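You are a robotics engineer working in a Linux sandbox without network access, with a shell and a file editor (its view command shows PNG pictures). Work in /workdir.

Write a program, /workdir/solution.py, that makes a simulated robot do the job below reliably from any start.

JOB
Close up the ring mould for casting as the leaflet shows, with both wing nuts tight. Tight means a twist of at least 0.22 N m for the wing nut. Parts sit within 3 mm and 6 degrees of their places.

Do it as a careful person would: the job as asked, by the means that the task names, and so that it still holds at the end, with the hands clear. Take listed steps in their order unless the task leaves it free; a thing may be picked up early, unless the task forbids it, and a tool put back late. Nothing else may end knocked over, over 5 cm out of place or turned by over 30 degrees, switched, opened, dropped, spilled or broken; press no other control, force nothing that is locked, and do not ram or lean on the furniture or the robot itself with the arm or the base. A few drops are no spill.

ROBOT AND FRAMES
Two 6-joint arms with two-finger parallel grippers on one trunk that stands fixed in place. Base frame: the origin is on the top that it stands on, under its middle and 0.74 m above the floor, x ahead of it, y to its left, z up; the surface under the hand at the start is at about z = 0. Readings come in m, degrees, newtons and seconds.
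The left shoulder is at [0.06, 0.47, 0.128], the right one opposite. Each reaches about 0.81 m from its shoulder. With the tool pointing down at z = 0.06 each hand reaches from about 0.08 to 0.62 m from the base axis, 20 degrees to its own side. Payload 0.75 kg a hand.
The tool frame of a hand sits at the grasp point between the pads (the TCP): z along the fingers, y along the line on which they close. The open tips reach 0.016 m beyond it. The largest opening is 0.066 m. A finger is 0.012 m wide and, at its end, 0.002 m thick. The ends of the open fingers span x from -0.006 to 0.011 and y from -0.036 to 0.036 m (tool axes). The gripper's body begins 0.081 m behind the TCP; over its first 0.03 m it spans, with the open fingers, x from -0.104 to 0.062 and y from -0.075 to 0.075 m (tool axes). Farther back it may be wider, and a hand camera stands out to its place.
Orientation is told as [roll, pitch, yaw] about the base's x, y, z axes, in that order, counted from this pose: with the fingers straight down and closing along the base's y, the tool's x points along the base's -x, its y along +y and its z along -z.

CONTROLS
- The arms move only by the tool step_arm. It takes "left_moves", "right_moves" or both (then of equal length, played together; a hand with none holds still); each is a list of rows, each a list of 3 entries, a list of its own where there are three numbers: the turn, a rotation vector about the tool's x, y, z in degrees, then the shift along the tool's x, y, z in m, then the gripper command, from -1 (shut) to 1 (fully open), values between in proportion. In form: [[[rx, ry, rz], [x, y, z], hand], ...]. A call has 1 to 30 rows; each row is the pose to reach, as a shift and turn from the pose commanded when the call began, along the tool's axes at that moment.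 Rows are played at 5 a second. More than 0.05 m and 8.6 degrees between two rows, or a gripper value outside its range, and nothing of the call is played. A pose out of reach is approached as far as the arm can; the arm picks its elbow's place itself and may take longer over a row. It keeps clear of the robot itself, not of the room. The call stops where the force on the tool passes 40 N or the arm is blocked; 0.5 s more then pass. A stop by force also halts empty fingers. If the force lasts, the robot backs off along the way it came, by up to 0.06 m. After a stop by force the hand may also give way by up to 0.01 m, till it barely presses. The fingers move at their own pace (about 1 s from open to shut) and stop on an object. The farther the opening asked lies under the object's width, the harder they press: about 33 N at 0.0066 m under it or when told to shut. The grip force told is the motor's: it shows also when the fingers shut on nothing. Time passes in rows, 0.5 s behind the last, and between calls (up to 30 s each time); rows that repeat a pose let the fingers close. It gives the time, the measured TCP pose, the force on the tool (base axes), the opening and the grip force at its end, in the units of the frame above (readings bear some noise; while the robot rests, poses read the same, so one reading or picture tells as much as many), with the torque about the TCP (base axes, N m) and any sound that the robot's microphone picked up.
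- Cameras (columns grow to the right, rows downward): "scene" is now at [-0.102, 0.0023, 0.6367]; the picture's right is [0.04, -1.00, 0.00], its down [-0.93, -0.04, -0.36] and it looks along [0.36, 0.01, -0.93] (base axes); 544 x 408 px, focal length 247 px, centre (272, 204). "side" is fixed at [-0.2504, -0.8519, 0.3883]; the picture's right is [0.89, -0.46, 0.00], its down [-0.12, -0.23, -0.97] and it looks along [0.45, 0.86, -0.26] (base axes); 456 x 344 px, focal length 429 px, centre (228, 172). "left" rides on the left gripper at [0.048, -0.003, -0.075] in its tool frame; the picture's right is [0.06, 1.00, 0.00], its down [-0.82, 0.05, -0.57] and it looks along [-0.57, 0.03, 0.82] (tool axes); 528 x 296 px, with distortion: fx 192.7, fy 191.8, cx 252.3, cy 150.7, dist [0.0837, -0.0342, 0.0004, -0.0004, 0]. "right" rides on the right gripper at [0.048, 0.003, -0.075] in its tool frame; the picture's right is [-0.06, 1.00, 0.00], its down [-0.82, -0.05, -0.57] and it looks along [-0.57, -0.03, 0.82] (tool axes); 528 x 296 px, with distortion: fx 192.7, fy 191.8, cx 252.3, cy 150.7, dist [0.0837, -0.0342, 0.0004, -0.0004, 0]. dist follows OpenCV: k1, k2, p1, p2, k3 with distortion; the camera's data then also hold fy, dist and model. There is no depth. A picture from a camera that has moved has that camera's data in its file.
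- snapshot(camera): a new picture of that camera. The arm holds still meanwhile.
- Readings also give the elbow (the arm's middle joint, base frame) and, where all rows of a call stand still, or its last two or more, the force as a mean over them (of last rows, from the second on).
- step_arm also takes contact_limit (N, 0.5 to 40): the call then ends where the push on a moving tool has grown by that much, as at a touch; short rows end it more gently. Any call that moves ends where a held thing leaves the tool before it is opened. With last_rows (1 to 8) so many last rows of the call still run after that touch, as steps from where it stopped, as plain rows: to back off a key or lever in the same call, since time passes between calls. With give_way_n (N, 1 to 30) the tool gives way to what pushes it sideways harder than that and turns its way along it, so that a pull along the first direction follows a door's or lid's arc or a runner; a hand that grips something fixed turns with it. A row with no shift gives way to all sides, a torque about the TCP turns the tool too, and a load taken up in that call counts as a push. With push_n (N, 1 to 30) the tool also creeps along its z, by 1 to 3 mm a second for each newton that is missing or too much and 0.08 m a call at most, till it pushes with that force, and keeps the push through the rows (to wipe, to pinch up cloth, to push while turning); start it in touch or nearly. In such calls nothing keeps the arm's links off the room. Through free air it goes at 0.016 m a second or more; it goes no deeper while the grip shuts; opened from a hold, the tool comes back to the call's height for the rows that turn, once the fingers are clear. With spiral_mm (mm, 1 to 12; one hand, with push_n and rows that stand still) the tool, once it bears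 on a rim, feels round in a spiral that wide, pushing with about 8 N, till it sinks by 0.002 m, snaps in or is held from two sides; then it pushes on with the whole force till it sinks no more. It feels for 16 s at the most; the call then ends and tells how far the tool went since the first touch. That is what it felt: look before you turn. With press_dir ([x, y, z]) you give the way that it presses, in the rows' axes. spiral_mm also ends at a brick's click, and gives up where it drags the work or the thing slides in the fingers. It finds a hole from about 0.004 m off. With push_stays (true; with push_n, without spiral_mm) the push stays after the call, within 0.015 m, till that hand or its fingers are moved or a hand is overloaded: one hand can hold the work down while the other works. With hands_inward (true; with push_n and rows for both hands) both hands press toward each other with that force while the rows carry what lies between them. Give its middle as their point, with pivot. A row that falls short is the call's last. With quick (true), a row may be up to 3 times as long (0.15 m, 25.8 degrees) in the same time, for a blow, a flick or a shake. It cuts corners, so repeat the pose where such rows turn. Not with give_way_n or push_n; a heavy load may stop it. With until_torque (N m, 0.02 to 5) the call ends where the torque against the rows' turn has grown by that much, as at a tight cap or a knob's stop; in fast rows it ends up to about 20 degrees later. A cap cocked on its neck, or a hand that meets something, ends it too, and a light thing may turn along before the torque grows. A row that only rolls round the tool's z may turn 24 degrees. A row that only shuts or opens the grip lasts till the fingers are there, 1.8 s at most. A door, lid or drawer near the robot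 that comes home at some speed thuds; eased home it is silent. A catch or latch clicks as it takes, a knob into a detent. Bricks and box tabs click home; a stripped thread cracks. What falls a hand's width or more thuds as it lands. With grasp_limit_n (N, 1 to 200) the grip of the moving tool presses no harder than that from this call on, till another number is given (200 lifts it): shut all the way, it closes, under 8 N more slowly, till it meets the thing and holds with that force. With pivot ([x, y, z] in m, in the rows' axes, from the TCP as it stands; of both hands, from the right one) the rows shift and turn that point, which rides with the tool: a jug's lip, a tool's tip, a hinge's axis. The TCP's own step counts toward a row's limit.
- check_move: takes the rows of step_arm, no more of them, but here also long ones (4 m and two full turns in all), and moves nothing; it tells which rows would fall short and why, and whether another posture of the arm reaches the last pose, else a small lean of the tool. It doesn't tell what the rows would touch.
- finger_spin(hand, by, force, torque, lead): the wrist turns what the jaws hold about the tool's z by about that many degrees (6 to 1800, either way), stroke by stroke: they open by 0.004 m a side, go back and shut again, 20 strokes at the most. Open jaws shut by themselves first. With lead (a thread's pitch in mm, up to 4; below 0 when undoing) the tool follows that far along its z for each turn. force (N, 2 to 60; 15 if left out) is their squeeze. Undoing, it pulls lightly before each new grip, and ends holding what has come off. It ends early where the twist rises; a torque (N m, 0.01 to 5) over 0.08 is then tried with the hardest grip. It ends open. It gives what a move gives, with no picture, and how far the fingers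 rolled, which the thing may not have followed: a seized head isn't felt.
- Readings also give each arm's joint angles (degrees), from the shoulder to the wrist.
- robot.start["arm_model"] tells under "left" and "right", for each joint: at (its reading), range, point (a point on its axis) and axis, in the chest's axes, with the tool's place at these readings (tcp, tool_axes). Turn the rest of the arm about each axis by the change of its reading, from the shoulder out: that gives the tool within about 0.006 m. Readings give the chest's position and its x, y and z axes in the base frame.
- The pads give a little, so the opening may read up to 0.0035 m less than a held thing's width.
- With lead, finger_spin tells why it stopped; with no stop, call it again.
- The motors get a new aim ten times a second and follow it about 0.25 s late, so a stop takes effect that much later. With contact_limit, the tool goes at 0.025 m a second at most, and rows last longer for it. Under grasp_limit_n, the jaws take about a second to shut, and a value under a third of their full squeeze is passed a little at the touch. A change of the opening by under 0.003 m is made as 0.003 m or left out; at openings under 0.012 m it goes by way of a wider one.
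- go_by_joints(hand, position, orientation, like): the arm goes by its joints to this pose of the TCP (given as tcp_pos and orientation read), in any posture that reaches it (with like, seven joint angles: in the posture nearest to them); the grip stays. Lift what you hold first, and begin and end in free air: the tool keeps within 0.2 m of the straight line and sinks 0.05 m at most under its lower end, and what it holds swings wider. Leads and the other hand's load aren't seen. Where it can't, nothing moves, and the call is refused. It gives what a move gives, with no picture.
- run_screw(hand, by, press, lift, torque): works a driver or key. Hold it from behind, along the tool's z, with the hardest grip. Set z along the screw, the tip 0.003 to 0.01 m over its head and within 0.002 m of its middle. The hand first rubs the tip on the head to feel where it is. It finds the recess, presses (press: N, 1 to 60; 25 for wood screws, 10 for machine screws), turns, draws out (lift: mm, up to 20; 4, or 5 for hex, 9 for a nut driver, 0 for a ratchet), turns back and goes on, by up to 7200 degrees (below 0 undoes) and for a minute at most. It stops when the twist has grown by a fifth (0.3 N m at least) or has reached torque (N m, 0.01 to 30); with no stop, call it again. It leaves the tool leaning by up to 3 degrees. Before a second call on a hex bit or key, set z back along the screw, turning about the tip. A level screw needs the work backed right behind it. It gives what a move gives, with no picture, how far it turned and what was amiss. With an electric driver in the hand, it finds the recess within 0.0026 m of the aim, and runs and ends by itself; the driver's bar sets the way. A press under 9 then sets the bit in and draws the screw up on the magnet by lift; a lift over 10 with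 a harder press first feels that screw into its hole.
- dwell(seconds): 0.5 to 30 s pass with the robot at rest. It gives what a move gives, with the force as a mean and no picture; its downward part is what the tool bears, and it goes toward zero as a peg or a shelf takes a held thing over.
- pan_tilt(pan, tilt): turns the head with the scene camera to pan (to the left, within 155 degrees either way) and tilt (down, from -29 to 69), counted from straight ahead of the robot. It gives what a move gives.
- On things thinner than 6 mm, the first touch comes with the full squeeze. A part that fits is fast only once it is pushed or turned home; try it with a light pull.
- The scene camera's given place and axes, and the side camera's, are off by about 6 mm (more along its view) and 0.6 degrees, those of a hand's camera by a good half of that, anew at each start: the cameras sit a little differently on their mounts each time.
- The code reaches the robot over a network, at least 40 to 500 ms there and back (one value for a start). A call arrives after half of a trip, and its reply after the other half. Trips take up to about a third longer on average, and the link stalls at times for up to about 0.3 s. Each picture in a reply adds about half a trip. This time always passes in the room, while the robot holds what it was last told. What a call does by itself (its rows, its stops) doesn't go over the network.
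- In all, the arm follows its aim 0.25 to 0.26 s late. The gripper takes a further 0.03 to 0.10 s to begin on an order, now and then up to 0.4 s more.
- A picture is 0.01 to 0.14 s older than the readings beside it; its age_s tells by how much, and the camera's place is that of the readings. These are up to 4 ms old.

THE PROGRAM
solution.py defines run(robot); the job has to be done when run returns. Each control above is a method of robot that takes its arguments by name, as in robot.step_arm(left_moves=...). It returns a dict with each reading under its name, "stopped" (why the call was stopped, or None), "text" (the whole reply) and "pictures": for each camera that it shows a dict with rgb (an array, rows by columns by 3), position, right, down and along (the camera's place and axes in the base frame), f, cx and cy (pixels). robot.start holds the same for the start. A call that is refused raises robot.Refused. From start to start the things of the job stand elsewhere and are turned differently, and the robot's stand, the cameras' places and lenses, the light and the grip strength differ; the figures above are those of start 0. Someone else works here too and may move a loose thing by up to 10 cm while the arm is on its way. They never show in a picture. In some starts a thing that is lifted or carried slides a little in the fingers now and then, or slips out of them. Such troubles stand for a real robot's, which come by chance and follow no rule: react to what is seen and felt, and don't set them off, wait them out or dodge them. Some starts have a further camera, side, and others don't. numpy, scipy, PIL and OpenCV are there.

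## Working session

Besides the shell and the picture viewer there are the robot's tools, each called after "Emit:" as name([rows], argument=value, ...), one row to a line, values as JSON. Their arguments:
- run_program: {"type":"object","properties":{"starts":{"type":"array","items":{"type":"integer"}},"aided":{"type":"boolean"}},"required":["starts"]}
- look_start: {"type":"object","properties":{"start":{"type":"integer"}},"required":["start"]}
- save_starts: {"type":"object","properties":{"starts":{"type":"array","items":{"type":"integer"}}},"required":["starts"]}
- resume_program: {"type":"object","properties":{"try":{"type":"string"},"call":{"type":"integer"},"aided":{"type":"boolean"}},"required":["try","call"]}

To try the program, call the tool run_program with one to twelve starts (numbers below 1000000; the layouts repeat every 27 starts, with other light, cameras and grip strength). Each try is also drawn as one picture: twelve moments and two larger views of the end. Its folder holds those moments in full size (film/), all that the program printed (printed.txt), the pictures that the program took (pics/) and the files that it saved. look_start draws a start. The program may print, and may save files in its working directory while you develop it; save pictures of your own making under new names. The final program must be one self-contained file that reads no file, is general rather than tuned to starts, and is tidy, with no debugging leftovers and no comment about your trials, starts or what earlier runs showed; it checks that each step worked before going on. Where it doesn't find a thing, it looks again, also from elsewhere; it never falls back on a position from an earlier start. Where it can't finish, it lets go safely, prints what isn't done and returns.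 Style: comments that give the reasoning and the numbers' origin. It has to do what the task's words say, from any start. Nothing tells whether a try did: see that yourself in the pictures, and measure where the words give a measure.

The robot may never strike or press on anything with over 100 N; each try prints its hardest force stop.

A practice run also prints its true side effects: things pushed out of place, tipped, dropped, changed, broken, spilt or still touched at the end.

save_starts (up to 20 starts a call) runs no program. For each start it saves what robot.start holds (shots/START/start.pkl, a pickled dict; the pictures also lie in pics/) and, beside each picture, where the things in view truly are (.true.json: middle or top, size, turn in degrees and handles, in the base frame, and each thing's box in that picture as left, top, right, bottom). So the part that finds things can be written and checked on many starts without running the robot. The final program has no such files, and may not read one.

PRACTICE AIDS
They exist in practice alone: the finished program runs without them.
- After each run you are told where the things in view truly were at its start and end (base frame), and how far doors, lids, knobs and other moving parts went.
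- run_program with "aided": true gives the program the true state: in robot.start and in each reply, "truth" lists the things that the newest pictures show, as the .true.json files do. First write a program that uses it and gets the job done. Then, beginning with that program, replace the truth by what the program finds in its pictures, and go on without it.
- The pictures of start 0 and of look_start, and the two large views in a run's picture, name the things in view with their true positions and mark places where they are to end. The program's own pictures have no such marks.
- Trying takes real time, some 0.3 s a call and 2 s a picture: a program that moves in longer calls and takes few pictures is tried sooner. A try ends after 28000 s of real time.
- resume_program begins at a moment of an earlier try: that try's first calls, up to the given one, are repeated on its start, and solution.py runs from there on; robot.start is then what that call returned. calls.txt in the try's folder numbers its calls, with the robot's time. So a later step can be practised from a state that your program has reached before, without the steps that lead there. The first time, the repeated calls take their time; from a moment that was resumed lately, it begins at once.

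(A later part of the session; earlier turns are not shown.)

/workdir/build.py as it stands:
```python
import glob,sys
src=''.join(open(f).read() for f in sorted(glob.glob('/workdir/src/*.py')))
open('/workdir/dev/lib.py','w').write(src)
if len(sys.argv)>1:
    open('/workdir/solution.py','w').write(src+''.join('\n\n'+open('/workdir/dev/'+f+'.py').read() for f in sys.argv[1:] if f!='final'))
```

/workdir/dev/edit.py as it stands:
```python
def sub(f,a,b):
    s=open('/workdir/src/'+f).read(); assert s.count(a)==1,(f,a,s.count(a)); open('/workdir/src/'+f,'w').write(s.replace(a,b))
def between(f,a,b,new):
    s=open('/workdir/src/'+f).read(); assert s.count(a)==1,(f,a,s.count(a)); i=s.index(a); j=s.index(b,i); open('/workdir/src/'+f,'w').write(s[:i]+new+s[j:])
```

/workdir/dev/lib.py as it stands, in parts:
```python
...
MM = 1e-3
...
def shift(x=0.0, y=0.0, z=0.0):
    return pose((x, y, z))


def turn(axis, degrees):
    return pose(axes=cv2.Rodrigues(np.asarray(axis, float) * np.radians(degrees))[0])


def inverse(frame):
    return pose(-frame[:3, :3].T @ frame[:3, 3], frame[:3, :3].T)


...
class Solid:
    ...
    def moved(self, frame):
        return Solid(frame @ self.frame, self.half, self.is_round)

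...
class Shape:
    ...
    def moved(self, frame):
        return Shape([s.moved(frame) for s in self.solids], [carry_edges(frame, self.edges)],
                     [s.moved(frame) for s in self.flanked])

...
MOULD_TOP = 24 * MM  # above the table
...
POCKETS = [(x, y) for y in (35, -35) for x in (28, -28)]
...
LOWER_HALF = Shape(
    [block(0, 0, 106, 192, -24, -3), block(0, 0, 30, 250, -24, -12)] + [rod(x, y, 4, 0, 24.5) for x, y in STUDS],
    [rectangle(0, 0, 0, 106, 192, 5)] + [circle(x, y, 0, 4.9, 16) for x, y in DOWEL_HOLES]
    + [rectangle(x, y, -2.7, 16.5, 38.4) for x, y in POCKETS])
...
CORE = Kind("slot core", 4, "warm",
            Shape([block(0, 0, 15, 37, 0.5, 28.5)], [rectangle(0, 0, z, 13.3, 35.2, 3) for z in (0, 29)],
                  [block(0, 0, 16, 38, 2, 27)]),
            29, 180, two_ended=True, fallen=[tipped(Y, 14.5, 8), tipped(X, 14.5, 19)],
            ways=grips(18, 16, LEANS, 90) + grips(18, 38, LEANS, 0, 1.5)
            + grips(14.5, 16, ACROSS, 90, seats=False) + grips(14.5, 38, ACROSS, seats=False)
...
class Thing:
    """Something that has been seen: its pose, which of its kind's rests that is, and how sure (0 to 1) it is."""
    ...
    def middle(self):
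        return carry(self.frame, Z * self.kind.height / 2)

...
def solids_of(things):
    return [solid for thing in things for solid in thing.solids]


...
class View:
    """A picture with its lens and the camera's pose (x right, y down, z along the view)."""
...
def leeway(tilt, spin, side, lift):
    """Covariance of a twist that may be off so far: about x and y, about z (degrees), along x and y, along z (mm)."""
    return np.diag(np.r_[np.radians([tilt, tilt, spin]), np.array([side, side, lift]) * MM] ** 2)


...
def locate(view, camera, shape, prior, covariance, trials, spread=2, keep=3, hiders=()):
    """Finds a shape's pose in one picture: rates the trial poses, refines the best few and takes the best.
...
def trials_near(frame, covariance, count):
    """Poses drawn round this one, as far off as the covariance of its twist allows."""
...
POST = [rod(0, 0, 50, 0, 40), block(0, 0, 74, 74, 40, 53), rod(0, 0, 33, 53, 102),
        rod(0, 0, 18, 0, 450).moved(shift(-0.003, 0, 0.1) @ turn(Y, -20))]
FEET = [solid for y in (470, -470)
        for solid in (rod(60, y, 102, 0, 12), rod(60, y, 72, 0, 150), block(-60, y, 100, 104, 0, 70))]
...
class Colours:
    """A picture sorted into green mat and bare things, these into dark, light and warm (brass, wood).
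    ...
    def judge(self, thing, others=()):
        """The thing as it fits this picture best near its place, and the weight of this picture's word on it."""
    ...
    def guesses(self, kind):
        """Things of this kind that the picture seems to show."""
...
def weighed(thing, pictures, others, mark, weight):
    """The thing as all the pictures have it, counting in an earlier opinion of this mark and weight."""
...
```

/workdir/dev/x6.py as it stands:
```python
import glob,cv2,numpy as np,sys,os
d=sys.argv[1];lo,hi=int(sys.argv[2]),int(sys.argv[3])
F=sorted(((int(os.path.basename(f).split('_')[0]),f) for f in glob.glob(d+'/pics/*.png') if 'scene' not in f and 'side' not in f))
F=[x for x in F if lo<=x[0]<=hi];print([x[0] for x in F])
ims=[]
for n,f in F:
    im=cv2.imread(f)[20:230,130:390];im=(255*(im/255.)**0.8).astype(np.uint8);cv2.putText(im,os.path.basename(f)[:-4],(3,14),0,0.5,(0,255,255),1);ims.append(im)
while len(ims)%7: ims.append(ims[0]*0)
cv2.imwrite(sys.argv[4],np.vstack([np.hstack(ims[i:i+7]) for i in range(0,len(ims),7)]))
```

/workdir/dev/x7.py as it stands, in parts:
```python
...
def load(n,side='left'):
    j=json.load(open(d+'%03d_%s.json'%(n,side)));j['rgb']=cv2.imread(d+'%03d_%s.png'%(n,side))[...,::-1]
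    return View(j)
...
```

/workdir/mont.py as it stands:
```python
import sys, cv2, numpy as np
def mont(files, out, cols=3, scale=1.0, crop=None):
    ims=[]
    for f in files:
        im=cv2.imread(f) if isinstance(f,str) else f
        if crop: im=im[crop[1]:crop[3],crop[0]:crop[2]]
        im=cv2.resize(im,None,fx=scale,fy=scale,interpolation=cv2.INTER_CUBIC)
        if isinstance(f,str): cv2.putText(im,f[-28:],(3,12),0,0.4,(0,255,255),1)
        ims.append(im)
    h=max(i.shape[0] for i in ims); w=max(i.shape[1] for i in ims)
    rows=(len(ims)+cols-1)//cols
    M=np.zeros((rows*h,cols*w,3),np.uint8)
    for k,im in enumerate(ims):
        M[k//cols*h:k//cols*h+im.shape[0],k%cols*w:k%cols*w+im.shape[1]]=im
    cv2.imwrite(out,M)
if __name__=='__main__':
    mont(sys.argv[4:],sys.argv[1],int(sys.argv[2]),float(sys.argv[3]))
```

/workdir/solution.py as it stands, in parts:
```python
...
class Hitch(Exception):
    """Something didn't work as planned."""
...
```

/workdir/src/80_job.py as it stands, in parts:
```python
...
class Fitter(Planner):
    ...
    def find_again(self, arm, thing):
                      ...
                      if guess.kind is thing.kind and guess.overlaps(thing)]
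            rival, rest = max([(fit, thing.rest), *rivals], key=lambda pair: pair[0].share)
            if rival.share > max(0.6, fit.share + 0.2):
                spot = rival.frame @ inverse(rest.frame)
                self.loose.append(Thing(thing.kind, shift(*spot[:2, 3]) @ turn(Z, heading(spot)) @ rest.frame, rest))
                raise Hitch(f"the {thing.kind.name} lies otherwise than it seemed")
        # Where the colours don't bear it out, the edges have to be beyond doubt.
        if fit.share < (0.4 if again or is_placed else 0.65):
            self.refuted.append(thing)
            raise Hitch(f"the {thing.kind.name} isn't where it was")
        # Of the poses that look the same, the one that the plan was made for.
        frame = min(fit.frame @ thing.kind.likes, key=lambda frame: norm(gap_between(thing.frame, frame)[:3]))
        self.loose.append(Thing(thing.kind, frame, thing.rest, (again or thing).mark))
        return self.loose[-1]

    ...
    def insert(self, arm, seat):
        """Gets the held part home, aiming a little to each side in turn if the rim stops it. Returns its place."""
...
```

View /workdir/runs/053_start5412/film.png

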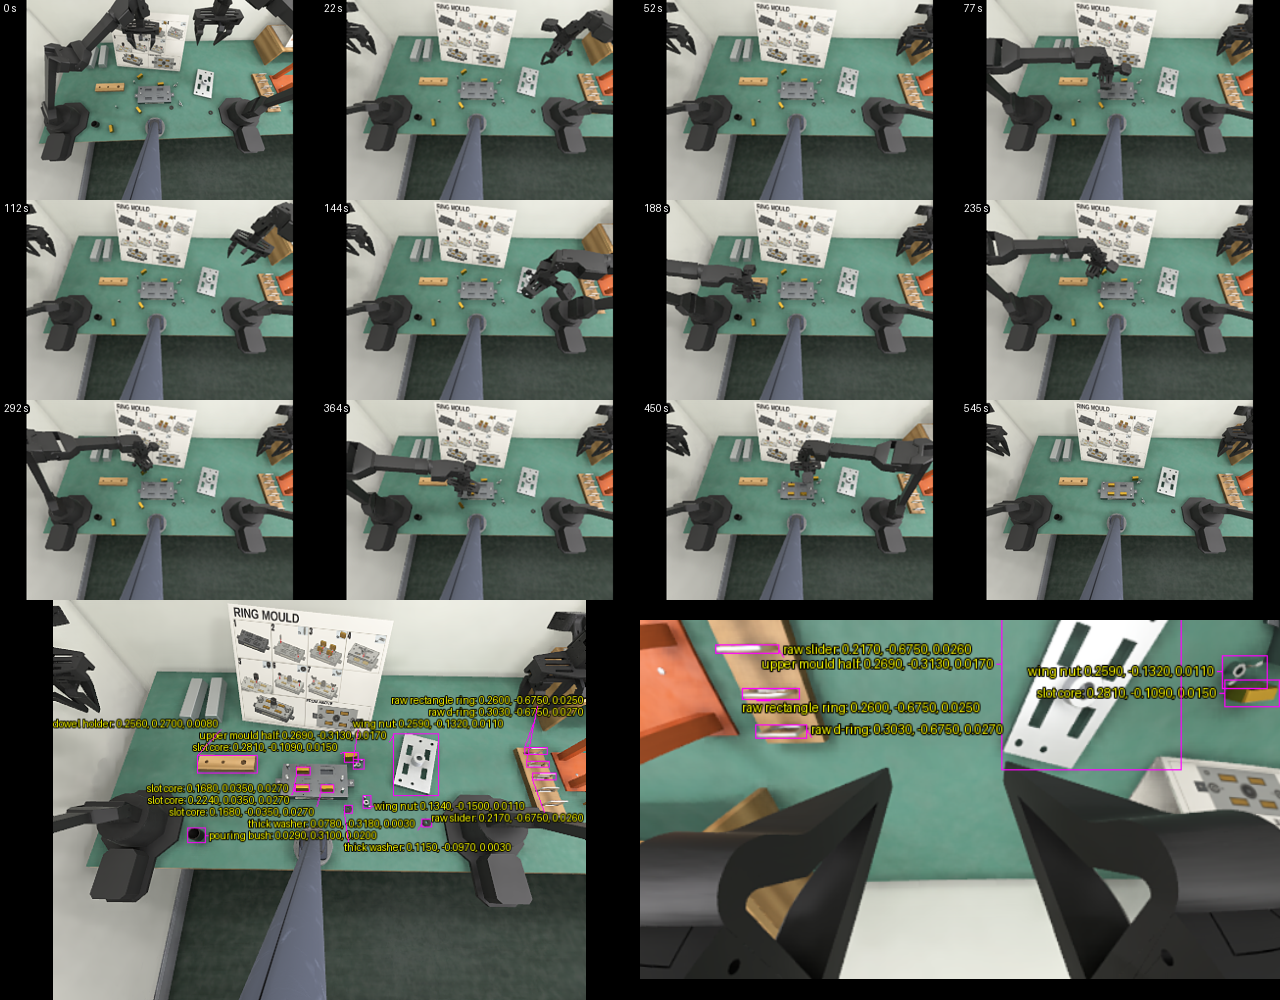

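```bash
cd /workdir && python3 - <<'E'
import cv2,numpy as np
ims=[cv2.resize(cv2.imread('runs/053_start5412/pics/%d_right.png'%n),None,fx=1.5,fy=1.5) for n in (244,246,248,250,293,296)]
cv2.imwrite('v/x14.png',np.vstack([np.hstack(ims[j:j+2]) for j in range(0,6,2)]))
E
cat runs/053_start5412/pics/24[468]_right.json; cat src/30_view.py
```

```text
{"position": [0.3131, -0.0398, 0.1491], "right": [0.0281, -0.9988, 0.04], "down": [-0.8216, -0.0003, 0.57], "along": [-0.5694, -0.049, -0.8207], "f": 192.7, "cx": 252.3, "cy": 150.7, "fy": 191.8, "dist": [0.0837, -0.0342, 0.0004, -0.0004, 0], "model": "radial", "age_s": 0.022}{"position": [0.3572, -0.1237, 0.2401], "right": [-0.0587, -0.9977, 0.0357], "down": [-0.8168, 0.0685, 0.5728], "along": [-0.5739, 0.0045, -0.8189], "f": 192.7, "cx": 252.3, "cy": 150.7, "fy": 191.8, "dist": [0.0837, -0.0342, 0.0004, -0.0004, 0], "model": "radial", "age_s": 0.047}{"position": [0.3149, -0.0449, 0.1511], "right": [0.0258, -0.9985, 0.0481], "down": [-0.8173, 0.0067, 0.5761], "along": [-0.5755, -0.0543, -0.816], "f": 192.7, "cx": 252.3, "cy": 150.7, "fy": 191.8, "dist": [0.0837, -0.0342, 0.0004, -0.0004, 0], "model": "radial", "age_s": 0.019}

# ---------------------------------------------------------------- pictures

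TWIST_STEPS = [from_twist(row * 1e-5) for row in np.eye(6)]  # for numerical derivatives


class View:
    """A picture with its lens and the camera's pose (x right, y down, z along the view)."""

    def __init__(self, picture):
        self.rgb = picture["rgb"].astype(np.float32)
        self.height, self.width = self.rgb.shape[:2]
        self.camera = pose(picture["position"], squared_up(np.c_[picture["right"], picture["down"], picture["along"]]))
        self.focal = np.array([picture["f"], picture.get("fy", picture["f"])])
        self.centre = np.array([picture["cx"], picture["cy"]])
        self.bend = np.array(picture.get("dist", np.zeros(5)), float)
        self.blind = np.zeros((self.height, self.width), np.float32)  # 1 where the robot is in the way
        self._evidence = {}

    def project(self, points):
        """Pixels of points in the camera's frame."""
        depth = np.maximum(points[..., 2], 1e-3)
        x, y = points[..., 0] / depth, points[..., 1] / depth
        r2 = np.minimum(x * x + y * y, 2.6)  # beyond the picture's corners the polynomial folds back
        k1, k2, p1, p2, _ = self.bend
        scale = 1 + k1 * r2 + k2 * r2 * r2
        return np.stack([x * scale + 2 * p1 * x * y + p2 * (r2 + 2 * x * x),
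                         y * scale + 2 * p2 * x * y + p1 * (r2 + 2 * y * y)], -1) * self.focal + self.centre

    def pixels(self, points):
        """Pixels of points in the base frame."""
        return self.project(carry(inverse(self.camera), points))

    def on_level(self, pixels, height):
        """Where the rays of these pixels meet a level plane."""
        pixels = np.asarray(pixels, float).reshape(-1, 2)
        rays = np.c_[(pixels - self.centre) / self.focal, np.ones(len(pixels))]
        for _ in range(10):
            rays[:, :2] += (pixels - self.project(rays)) / self.focal
        rays = rays @ self.camera[:3, :3].T
        return self.camera[:3, 3] + rays * ((height - self.camera[2, 3]) / rays[:, 2])[:, None]

    def sample(self, pixels, image=None):
        """Interpolated values at an array (rows, columns, 2) of pixels."""
        return cv2.remap(self.rgb if image is None else image, pixels.astype(np.float32), None, cv2.INTER_LINEAR,
                         borderMode=cv2.BORDER_REPLICATE)

    def shows(self, pixels):
        """Whether the pixels lie in the picture and off the robot."""
        u, v = np.round(np.clip(pixels, -1e4, 1e4)).astype(int).T
        inside = (u > 2) & (u < self.width - 3) & (v > 2) & (v < self.height - 3)
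        return (inside & (self.blind[np.clip(v, 0, self.height - 1), np.clip(u, 0, self.width - 1)] < 0.5)).T

    def evidence(self, spread):
        """For eight directions, how clearly (0 to 1) such an edge passes within `spread` pixels."""
        if spread not in self._evidence:
            smooth = cv2.GaussianBlur(self.rgb, (0, 0), 0.8)
            gx, gy = cv2.Sobel(smooth, -1, 1, 0) / 8, cv2.Sobel(smooth, -1, 0, 1) / 8
            xx, xy, yy = (gx * gx).sum(2), (gx * gy).sum(2), (gy * gy).sum(2)
            maps = []
            for a in np.arange(8) * np.pi / 8:
                c, s = np.cos(a), np.sin(a)
                across = np.sqrt(np.maximum(c * c * xx + 2 * c * s * xy + s * s * yy, 0))
                along = np.sqrt(np.maximum(s * s * xx - 2 * c * s * xy + c * c * yy, 0))
                # The grain gives about 1.5 grey levels a pixel; a faint true edge about 6.
                slope = np.maximum(across - 1.5 * along - 1.5, 0)
                strength = (slope / (slope + 6)).astype(np.float32)
                if spread:
                    disc = cv2.getStructuringElement(cv2.MORPH_ELLIPSE, (2 * spread + 1,) * 2)
                    strength = cv2.GaussianBlur(cv2.dilate(strength, disc), (0, 0), spread / 2)
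                maps.append(strength)
            self._evidence[spread] = np.array(maps, np.float16)
        return self._evidence[spread]

    def rate(self, frames, edges, spread=0, par=0.3):
        """How well the edges fit the picture at each of these poses in the camera's frame.

        Hidden samples count as `par`, which is taken off, so that they are neither gain nor loss.
        """
        marks = []
        for chunk in np.array_split(np.asarray(frames), 1 + len(frames) * len(edges) // 300000):
            turned = chunk[:, :3, :3].transpose(0, 2, 1)
            points, ways = edges[:, :3] @ turned + chunk[:, None, :3, 3], edges[:, 3:] @ turned
            pixels = self.project(points)
            flat = ways[..., :2] * points[..., 2:] - points[..., :2] * ways[..., 2:]
            direction = np.round(np.arctan2(flat[..., 0], -flat[..., 1]) * 8 / np.pi).astype(int) % 8
            u = np.clip(np.round(pixels[..., 0]), 0, self.width - 1).astype(int)
            v = np.clip(np.round(pixels[..., 1]), 0, self.height - 1).astype(int)
            shown = self.shows(pixels) & (points[..., 2] > 0.02)
            marks.append(((self.evidence(spread)[direction, v, u].astype(float) - par) * shown).mean(1))
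        return np.concatenate(marks)

    def trace(self, frame, edges, reach):
        """Looks across each edge sample, up to `reach` pixels, for the nearest clear step in colour.

        Returns the samples' points that found one, the steps' pixels and the directions across.
        """
        points = carry(frame, edges[:, :3])
        pixels = self.project(points)
        shown = self.shows(pixels) & (points[:, 2] > 0.02)
        edges, pixels = edges[shown], pixels[shown]
        if not len(edges):
            return np.zeros((0, 3)), np.zeros((0, 2)), np.zeros((0, 2))
        along = self.project(carry(frame, edges[:, :3] + 1e-4 * edges[:, 3:])) - pixels
        along /= norm(along, axis=1)[:, None] + 1e-12
        across = np.c_[along[:, 1], -along[:, 0]]
        steps = np.arange(-reach - 2, reach + 2.01, 0.5)
        path = pixels[:, None] + steps[None, :, None] * across[:, None]
        profile = sum(self.sample(path + k * along[:, None]) for k in (-1, 0, 1)) / 3
        slope = 2 * norm(gaussian_filter1d(profile, 1.4, axis=1, order=1, mode="nearest"), axis=2)
        middle = slope[:, 1:-1]
        is_peak = (middle >= slope[:, :-2]) & (middle > slope[:, 2:]) & (np.abs(steps[1:-1]) <= reach)
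        merit = is_peak * np.sqrt(middle) * np.exp(-0.5 * (steps[1:-1] / reach) ** 2)
        rows, best = np.arange(len(edges)), merit.argmax(1) + 1
        before, top, after = slope[rows, best - 1], slope[rows, best], slope[rows, best + 1]
        offset = steps[best] + 0.25 * (before - after) / np.minimum(before - 2 * top + after, -1e-6)
        found = (merit.max(1) > 0) & (top > 4)
        return edges[found, :3], (pixels + offset[:, None] * across)[found], across[found]


def leeway(tilt, spin, side, lift):
    """Covariance of a twist that may be off so far: about x and y, about z (degrees), along x and y, along z (mm)."""
    return np.diag(np.r_[np.radians([tilt, tilt, spin]), np.array([side, side, lift]) * MM] ** 2)


def refine(sights, start, prior, covariance, reaches=(4, 3, 2, 2)):
    """Fits a pose to the edges in one or more pictures, holding it near `prior` as firmly as `covariance` says.

    Each sight is (view, camera's pose, edge samples), the camera in the same frame as the pose.
    Returns the pose, the information that the pictures gave on it and the share of samples that agree.
    """
    frame, stiffness = start, np.linalg.inv(covariance)
    for reach in reaches:
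        traced = [(view, inverse(camera), *view.trace(inverse(camera) @ frame, edges, reach))
                  for view, camera, edges in sights]

        def misses(trial):
            return np.concatenate([((view.project(carry(back @ trial, points)) - pixels) * across).sum(1)
                                   for view, back, points, pixels, across in traced])

        for _ in range(3):
            miss = misses(frame)
            slopes = np.stack([(misses(frame @ step) - miss) / 1e-5 for step in TWIST_STEPS], 1)
            # A true edge lies within about half a pixel; Cauchy weights drop the others.
            weight = 4 / (1 + (miss / max(reach / 4, 0.4)) ** 2)
            information = slopes.T @ (slopes * weight[:, None])
            pull = slopes.T @ (weight * miss) + stiffness @ to_twist(inverse(prior) @ frame)
            frame = frame @ from_twist(-np.linalg.solve(information + stiffness, pull))
    shown = sum(view.shows(view.project(carry(inverse(camera) @ frame, edges[:, :3]))).sum()
                for view, camera, edges in sights)
    return frame, information, (np.abs(misses(frame)) < 0.7).sum() / max(shown, 12)


class Fit(NamedTuple):
    frame: np.ndarray
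    information: np.ndarray
    share: float  # of the edge samples in view that lie on an edge of the picture
    mark: float  # see View.rate


def locate(view, camera, shape, prior, covariance, trials, spread=2, keep=3, hiders=()):
    """Finds a shape's pose in one picture: rates the trial poses, refines the best few and takes the best.

    `hiders` are other solids that may stand in the way, in the same frame as camera and poses.
    """
    def edges_at(frame):
        edges = shape.seen_from(carry(inverse(frame), camera[:3, 3]))
        for solid in hiders:
            edges = edges[~solid.hides(carry(frame, edges[:, :3]), camera[:3, 3], 1.5 * MM)]
        return edges

    trials, back, fits = np.asarray(trials), inverse(camera), []
    probes = edges_at(prior)
    if len(probes) < 6:
        return Fit(prior, np.zeros((6, 6)), 0.0, -1.0)
    seen = back @ trials
    marks = view.rate(seen, probes, spread)
    pixels = view.project(probes[::5, :3] @ seen[:, :3, :3].transpose(0, 2, 1) + seen[:, None, :3, 3])
    for _ in range(min(keep, len(trials))):
        best = trials[marks.argmax()]
        # The next trial has to differ from this one by some pixels.
        marks[norm(pixels - pixels[marks.argmax()], axis=2).mean(1) < 2 * spread] = -9
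        edges = edges_at(best)
        if len(edges) >= 6:
            frame, information, share = refine([(view, camera, edges)], best, prior, covariance,
                                               (2 * spread, spread + 1, 2, 2))
            fits.append(Fit(frame, information, share, view.rate([back @ frame], edges)[0]))
    return max(fits, key=lambda fit: fit.mark, default=Fit(prior, np.zeros((6, 6)), 0.0, -1.0))


def trials_near(frame, covariance, count):
    """Poses drawn round this one, as far off as the covariance of its twist allows."""
    twists = np.random.default_rng(0).multivariate_normal(np.zeros(6), covariance, count, method="eigh")
    steps = np.tile(np.eye(4), (count, 1, 1))
    steps[:, :3, :3], steps[:, :3, 3] = Rotation.from_rotvec(twists[:, :3]).as_matrix(), twists[:, 3:]
    steps[0] = np.eye(4)
    return frame @ steps
```

View /workdir/v/x14.png

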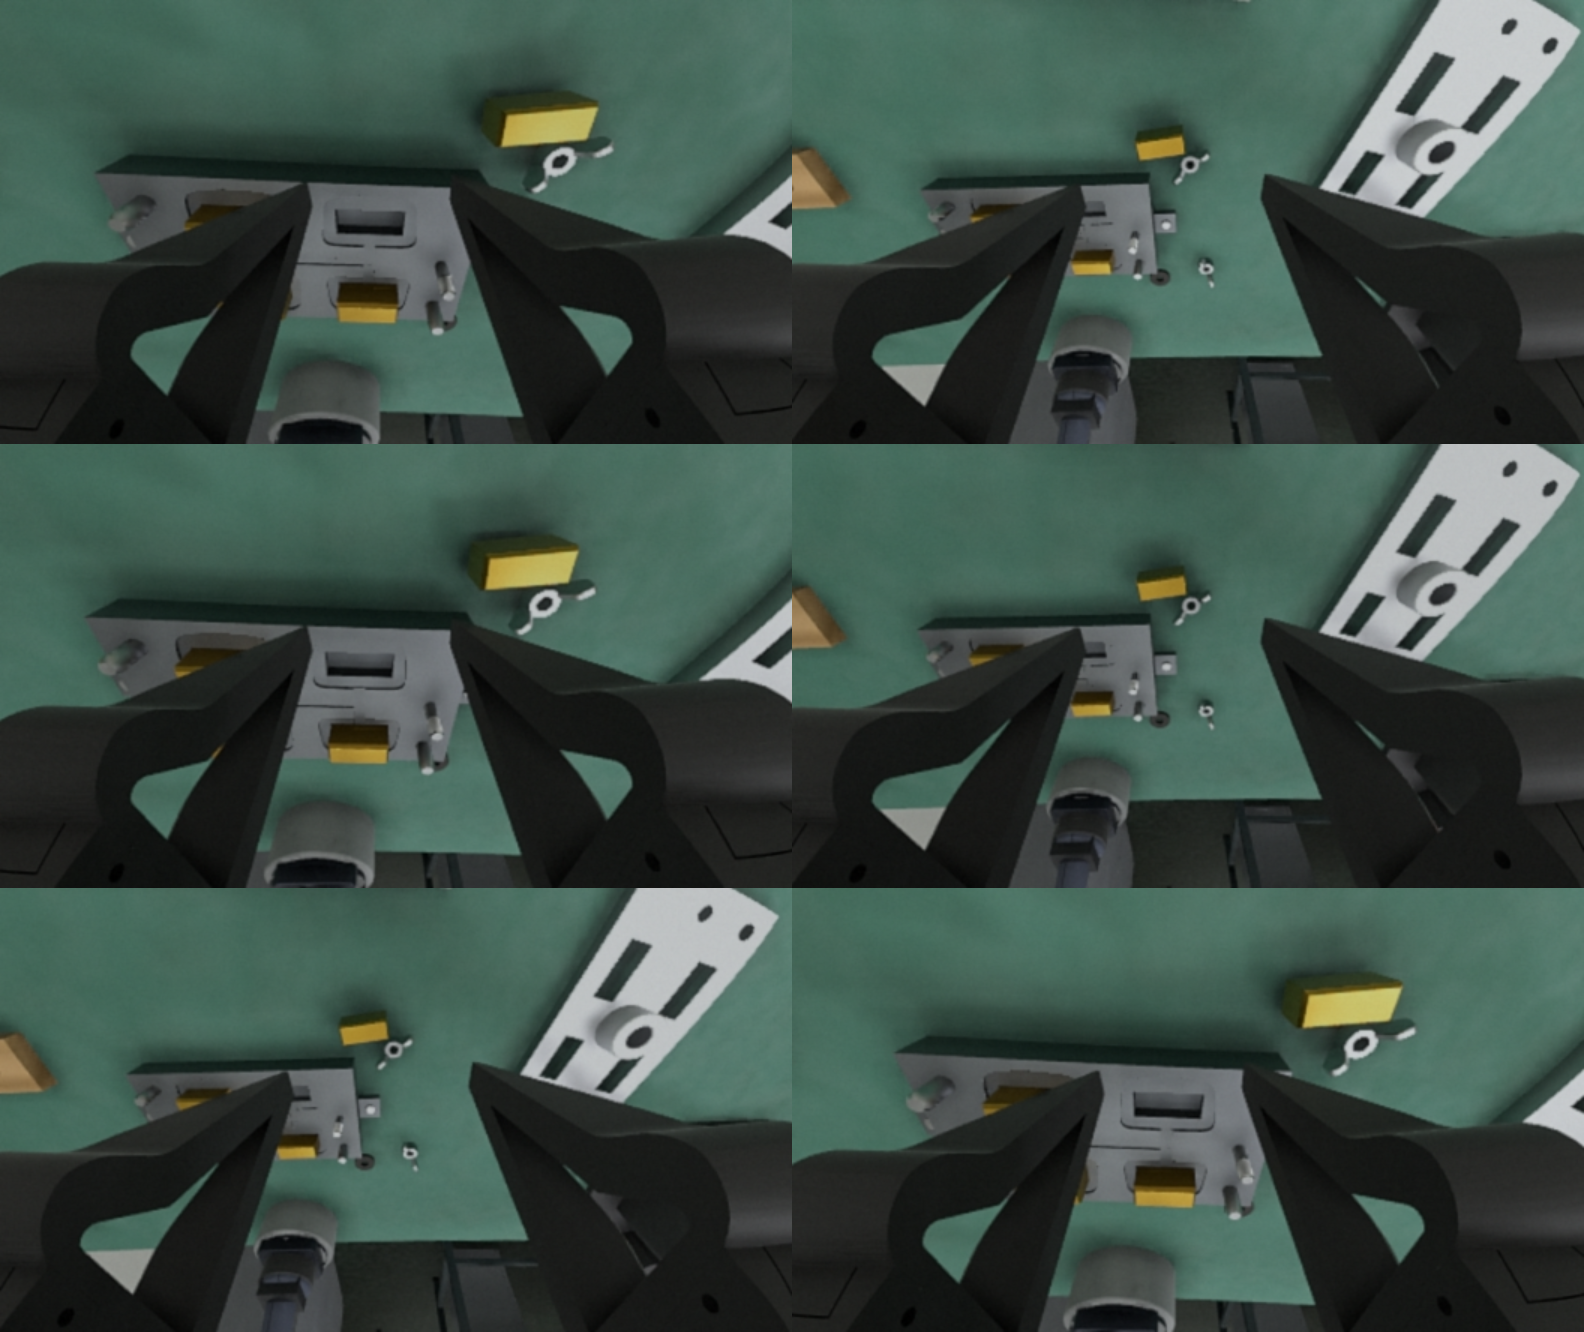

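```bash
cd /workdir && cat > dev/x14.py <<'E'
from tools import *
import json
M=shift(.196,0,MOULD_TOP);fitted=[Thing(CORE,M@shift(x*MM,y*MM,-.012)) for x,y in POCKETS if (x,y)!=(28,-35)]
solids=POST+FEET+LOWER_HALF.moved(M).solids+solids_of(fitted)
ghost=Thing(CORE,shift(.264,-.039)@turn(Z,7));P=[]
for n in (244,246):
    p=json.load(open('runs/053_start5412/pics/%d_right.json'%n));p['rgb']=cv2.imread('runs/053_start5412/pics/%d_right.png'%n)[...,::-1]
    v=View(p);D=leeway(2,3,8,4);f=locate(v,v.camera,LOWER_HALF,M,D,trials_near(M,D,8000),spread=3);v.camera=M@inverse(f.frame)@v.camera
    c=Colours(v,solids);P.append(c);t,w=c.judge(ghost)
    print(n,'mould share %.2f'%f.share,'old place: mark %.2f weight %.2f'%(t.mark,w),'guesses',[(np.round(g.middle[:2]*1e3),round(g.mark,2),CORE.rests.index(g.rest)) for g in c.guesses(CORE)])
print('old place overall',weighed(ghost,P,[],0.95,0.5).mark)
print([(np.round(g.middle[:2]*1e3),round(weighed(g,P,[],0.3,0.25).mark,2)) for c in P for g in c.guesses(CORE)])
E
python3 dev/x14.py; grep -v "step_arm$\|snapshot$" runs/053_start5421/calls.txt | head; ls runs/053_start5421 runs/053_start5421/film; ls runs/053_start5421/pics | grep png | tr '\n' ' '
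```

```text
244 mould share 0.51 old place: mark 0.00 weight 0.00 guesses [(array([ 280., -109.]), np.float64(0.71), 0), (array([ 283., -107.]), np.float64(0.58), 2)]
246 mould share 0.54 old place: mark 0.00 weight 0.00 guesses [(array([ 279., -108.]), np.float64(0.89), 0), (array([ 271., -100.]), np.float64(0.56), 0), (array([ 283., -105.]), np.float64(0.66), 2), (array([ 283., -112.]), np.float64(0.56), 2), (array([ 282., -102.]), np.float64(0.57), 2), (array([ 277., -101.]), np.float64(0.52), 2)]
old place overall 0.95
[(array([ 280., -109.]), np.float64(0.71)), (array([ 283., -107.]), np.float64(0.59)), (array([ 279., -108.]), np.float64(0.77)), (array([ 271., -100.]), np.float64(0.21)), (array([ 283., -105.]), np.float64(0.58)), (array([ 283., -112.]), np.float64(0.46)), (array([ 282., -102.]), np.float64(0.54)), (array([ 277., -101.]), np.float64(0.16))]
1 1.4 s go_by_joints
3 4.3 s go_by_joints
5 7.4 s pan_tilt
392 731.8 s go_by_joints
432 812.2 s go_by_joints
537 1022.5 s go_by_joints
608 1172.3 s go_by_joints
runs/053_start5421:
calls.txt
film
film.png
pics
printed.txt
solution.py

runs/053_start5421/film:
00_0s.png
01_33s.png
02_78s.png
03_143s.png
04_208s.png
05_291s.png
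06_407s.png
07_558s.png
08_725s.png
09_897s.png
10_1052s.png
11_1177s.png
000_left.png 000_right.png 000_scene.png 000_side.png 007_scene.png 010_right.png 013_right.png 016_right.png 020_right.png 024_left.png 028_left.png 031_left.png 035_left.png 038_left.png 044_right.png 048_left.png 052_left.png 056_left.png 065_left.png 068_left.png 090_left.png 094_left.png 102_left.png 108_left.png 125_left.png 127_left.png 135_left.png 139_left.png 153_left.png 155_left.png 163_left.png 166_left.png 180_left.png 183_left.png 190_left.png 194_left.png 216_left.png 218_left.png 222_left.png 225_left.png 229_left.png 232_left.png 240_left.png 244_left.png 266_left.png 271_right.png 278_right.png 283_right.png 305_right.png 310_left.png 318_left.png 322_left.png 339_left.png 341_left.png 348_left.png 353_left.png 355_left.png 367_left.png 382_left.png 385_left.png 393_left.png 397_left.png 399_left.png 418_left.png 423_right.png 430_right.png 433_right.png 445_right.png 450_right.png 453_right.png 461_right.png 465_right.png 484_left.png 491_left.png 495_left.png 509_left.png 514_left.png 519_right.png 592_right.png 595_left.png 666_left.png 
```

View /workdir/runs/053_start5421/film.png

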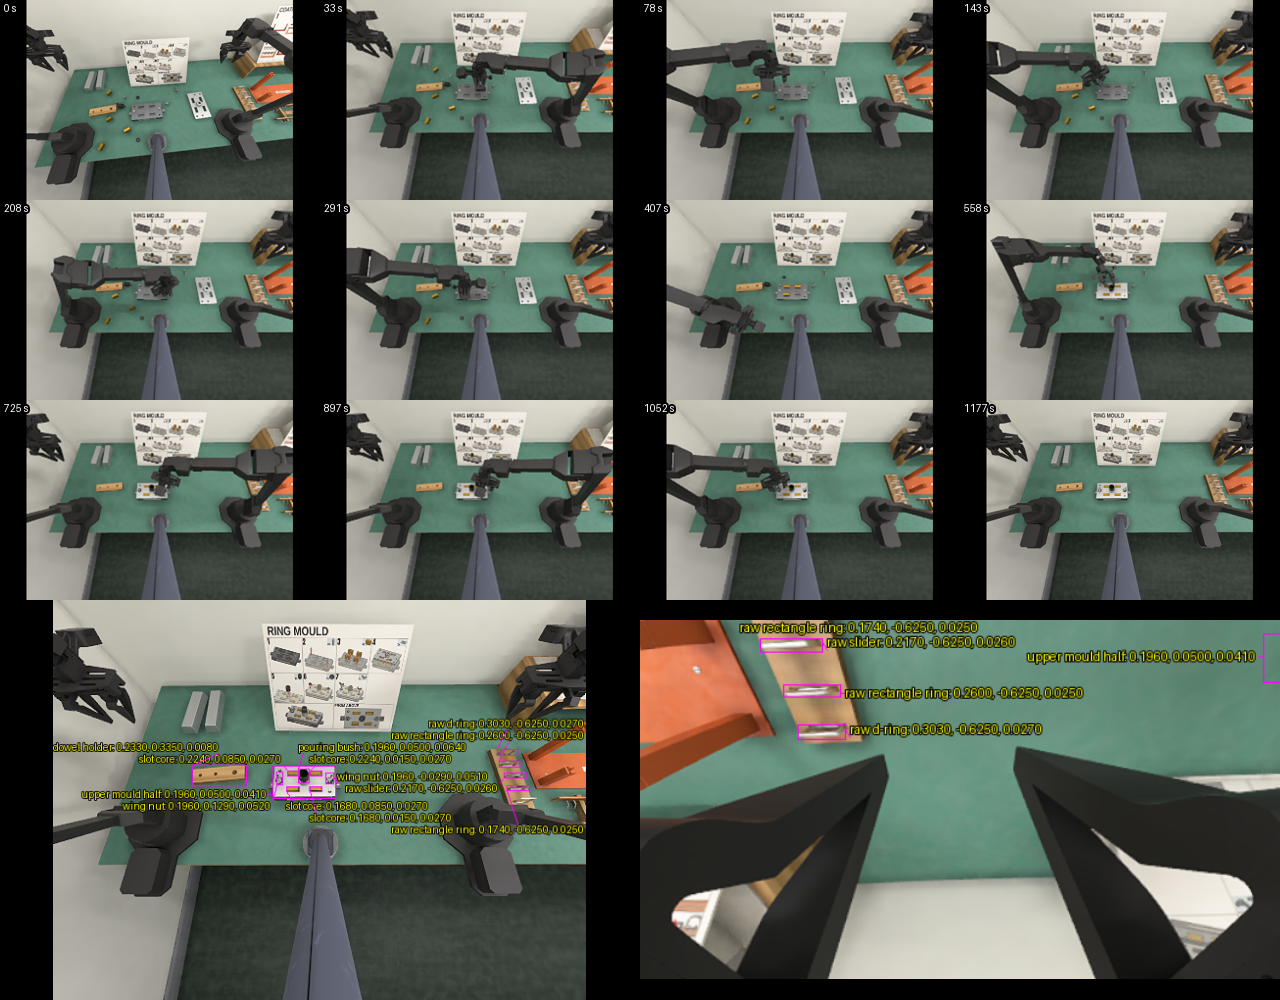

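```bash
cd /workdir && python3 - <<'E'
import sys; sys.path.insert(0,'dev')
from edit import *
sub('80_job.py','''            self.refuted.append(thing)
            raise Hitch(f"the {thing.kind.name} isn't where it was")''','''            self.refuted.append(thing)
            self.earlier = self.loose  # or it would be remembered where no picture's colours can tell
            raise Hitch(f"the {thing.kind.name} isn't where it was")''')
E
python3 build.py final; diff keep/final_v3.py solution.py; python3 dev/x6.py runs/053_start5421 393 666 v/x15.png; sed -n 380,400p runs/053_start5421/calls.txt | tr '\n' ';'; sed -n 95,215p src/50_arm.py
```

```text
1789a1790
>             self.earlier = self.loose  # or it would be remembered where no picture's colours can tell
[393, 397, 399, 418, 423, 430, 433, 445, 450, 453, 461, 465, 484, 491, 495, 509, 514, 519, 592, 595, 666]
380 714.0 s step_arm;381 715.5 s step_arm;382 717.3 s step_arm;383 717.7 s snapshot;384 720.2 s step_arm;385 723.1 s step_arm;386 723.5 s snapshot;387 725.3 s step_arm;388 726.7 s step_arm;389 728.2 s step_arm;390 729.5 s step_arm;391 730.7 s step_arm;392 731.8 s go_by_joints;393 733.2 s step_arm;394 734.5 s step_arm;395 737.2 s step_arm;396 738.6 s step_arm;397 739.0 s snapshot;398 740.7 s step_arm;399 742.0 s step_arm;400 743.6 s step_arm;                pull += slopes.T @ weight @ miss
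            self.doubt = np.linalg.inv(information)
            self.flaws -= self.doubt @ pull
        view.camera = self.links(view.angles)[-1] @ self.lens

    # ---- how it moves

    def trail(self, angles, sense):
        """By how much the joints rest beyond their command after turning in this sense (-1 to 1).

        Measured on slow ramps: the shoulder's sag and friction grow with the reach.
        """
        reach = self.chain.upper * np.cos(angles[1]) + self.chain.fore * np.cos(angles[1] + angles[2])
        sag = np.radians([0, 2.4 * reach, 0.4, 0, 0, 0]) + self.lag[:, 0]
        friction = np.radians([0.15, 0.22 + 1.1 * reach, 0.3, 0.15, 0.15, 0.2]) + self.lag[:, 1]
        return sag - friction * sense

    def aim_for(self, angles, sense=0):
        """The commanded pose that leaves the joints at these angles after turning in this sense."""
        return self.chain.tool(angles - self.trail(angles, sense))

    def way(self, start, end, stride, by_joints=False):
        """Joint angles from start to end. The TCP goes evenly round the shoulder, out and up; or the joints do."""
        ends = np.array([self.chain.tool(start)[:3, 3], self.chain.tool(end)[:3, 3]]) - self.chain.shoulder
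        count = int(max(norm(ends[1] - ends[0]), 0.28 * np.abs(end - start).max()) / stride) + 1
        parts = np.arange(1, count + 1)[:, None] / count
        path = start + (end - start) * parts
        if by_joints:
            return path
        tools = np.array([self.chain.tool(angles) for angles in path])
        polar = np.c_[np.hypot(*ends[:, :2].T), np.arctan2(ends[:, 1], ends[:, 0]), ends[:, 2]]
        radius, azimuth, height = (polar[0] + (polar[1] - polar[0]) * parts).T
        tools[:, :3, 3] = np.c_[radius * np.cos(azimuth), radius * np.sin(azimuth), height] + self.chain.shoulder
        return self.chain.solve(tools)

    def play(self, twists, **options):
        """One call of rows, as twists from the commanded pose. Returns why the robot stopped early, or None."""
        grip = 2 * self.opening / WIDEST - 1
        rows = [[np.degrees(twist[:3]).tolist(), twist[3:].tolist(), grip] for twist in twists]
        self.note(self.robot.step_arm(**{f"{self.side}_moves": rows}, **options))
        self.aim = self.aim @ from_twist(twists[-1])
        # The robot also shortens a row that it finds too near to itself, and counts the next call from there.
        if self.reply["stopped"] or "out of reach" in self.reply["text"]:
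            self.aim, self.adrift = self.aim_for(self.angles), True
        return self.reply["stopped"]

    def command(self, aims):
        """Leads the commanded pose through these poses, or till the robot stops."""
        fine, last = [], self.aim
        for aim in aims:
            gap = gap_between(last, aim)
            count = int(max(norm(gap[3:]) / 0.048, np.degrees(norm(gap[:3])) / 8.4)) + 1  # a row's limits
            fine += [nudged(last, gap * k / count) for k in range(1, count + 1)]
            last = aim
        # Twenty rows turn by less than half a turn, so that their rotation vectors don't wrap.
        for chunk in np.array_split(fine, (len(fine) + 19) // 20):
            if self.play([to_twist(inverse(self.aim) @ aim) for aim in chunk]):
                return self.reply["stopped"]
        return None

    def follow(self, path, rest=2, free=True, drift=0.0):
        """Moves along these joint angles, with the command ahead by what the joints will trail.

        The joints count as turning by `drift` more in each row than they do.
        """
        senses = np.tanh((np.diff([self.angles, *path], axis=0) + drift) / np.radians(0.04))
        aims = [self.aim_for(angles, sense) for angles, sense in zip(path, senses)]
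        travel = np.abs(path[-1] - self.angles)
        stopped = self.command(aims + aims[-1:] * rest)
        if free and not self.adrift:
            self.learn_lag(self.angles - path[-1], senses[-1], travel)
        return stopped

    def forget_lag(self):
        self.lag = np.zeros((6, 2))  # for each joint, how much more it sags and sticks than `trail` supposes
        self.lag_doubt = np.tile(np.diag(np.radians([0.2, 0.1]) ** 2), (6, 1, 1))

    def learn_lag(self, misses, senses, travel):
        """A Kalman filter for each joint's sag and friction; the sag is known less well after a long way."""
        for joint in np.flatnonzero((np.abs(senses) > 0.7) & (np.abs(misses) < np.radians(1))):
            doubt, slope = self.lag_doubt[joint], np.array([1, -senses[joint]])
            doubt += np.diag([np.radians(0.05) ** 2 + (0.01 * min(travel[joint], 0.3)) ** 2, np.radians(0.03) ** 2])
            gain = doubt @ slope / (slope @ doubt @ slope + np.radians(0.1) ** 2)
            self.lag[joint] += gain * misses[joint]
            doubt -= np.outer(gain, slope @ doubt)

    def move(self, tool, stride=0.03, **options):
        return self.follow(self.way(self.angles, self.solve(tool), stride), **options)

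    def sink(self, tool, free=True):
        """A small step down to this pose.

        No joint is turned back against a descent for the sake of a small error: crossing the
        shoulder's friction takes a centimetre of command and ends farther off than before.
        """
        goal = self.solve(tool)
        return self.follow([goal], 1, free, drift=goal - self.solve(shift(z=3 * MM) @ tool))

    def roll(self, degrees, pace=23, **options):
        """Turns the last joint alone, clockwise as seen from behind the hand, at `pace` degrees a row."""
        count = int(np.ceil(abs(degrees) / pace))
        angles = np.radians(degrees) * np.r_[1:count + 1, count] / count
        return self.play([np.r_[0, 0, angle, 0, 0, 0] for angle in angles], **options)

    def set_opening(self, opening):
        self.opening = opening
        self.play(np.zeros((3, 6)))
        return self.width

    def take_aim(self):
        """Makes the commanded pose known again. What the joints seemed to lag while it wasn't is of no use."""
        self.forget_lag()
        aim = self.aim_for(self.angles)
        orientation = Rotation.from_matrix(aim[:3, :3] @ FINGERS_DOWN).as_euler("xyz", degrees=True)
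        try:
            self.note(self.robot.go_by_joints(hand=self.side, position=aim[:3, 3].tolist(),
                                              orientation=orientation.tolist(),
                                              like=self.reads("joint angles").tolist()))
            self.aim, self.adrift = aim, False
        except self.robot.Refused:  # too near to the robot itself; the next way's end will do
            self.aim, self.adrift = aim, True
```

View /workdir/v/x15.png

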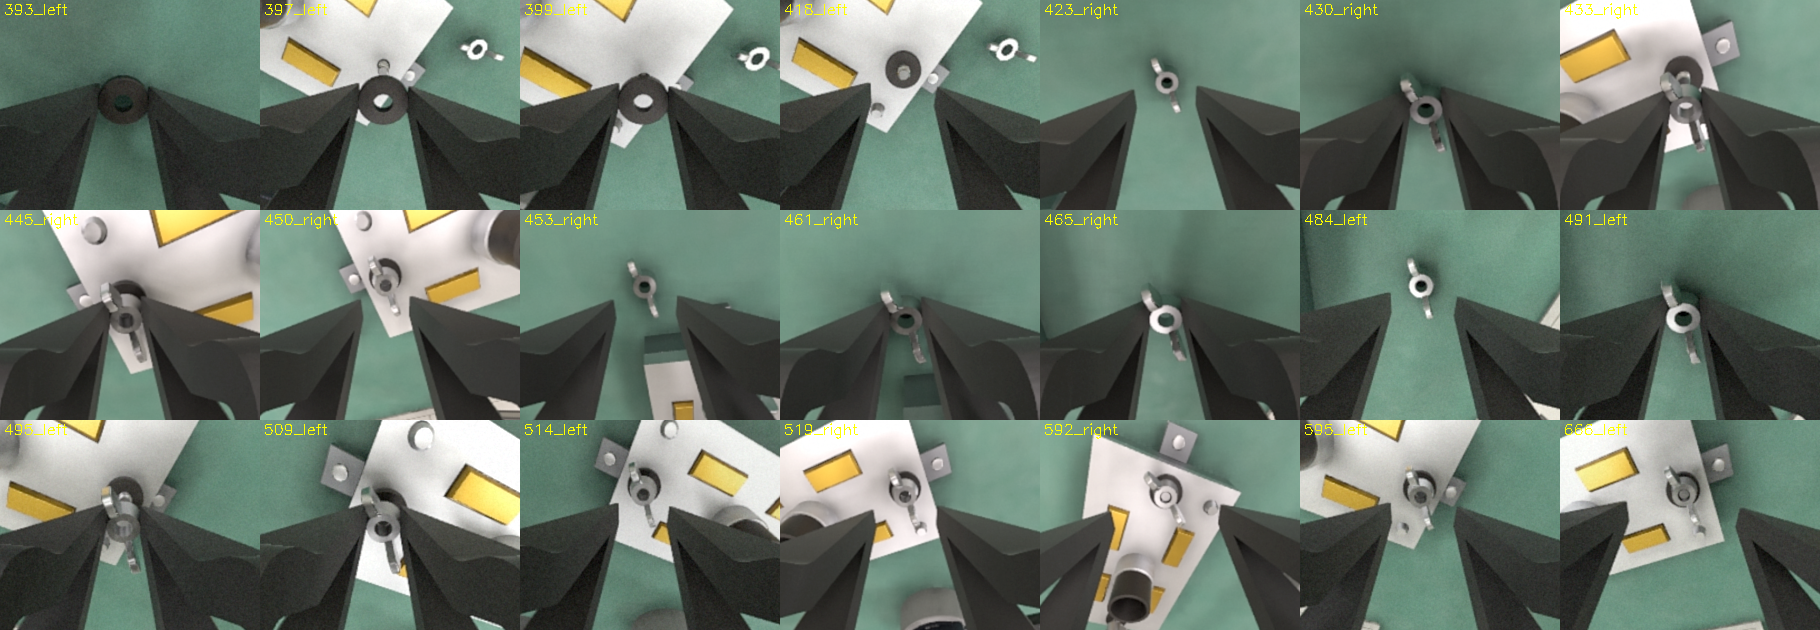

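```bash
cd /workdir && cp solution.py keep/final_v4.py && cp -r src src_bak_054 && awk 'length>120' solution.py; python3 -c "import ast;ast.parse(open('solution.py').read())"
```

```text
(no output)
```

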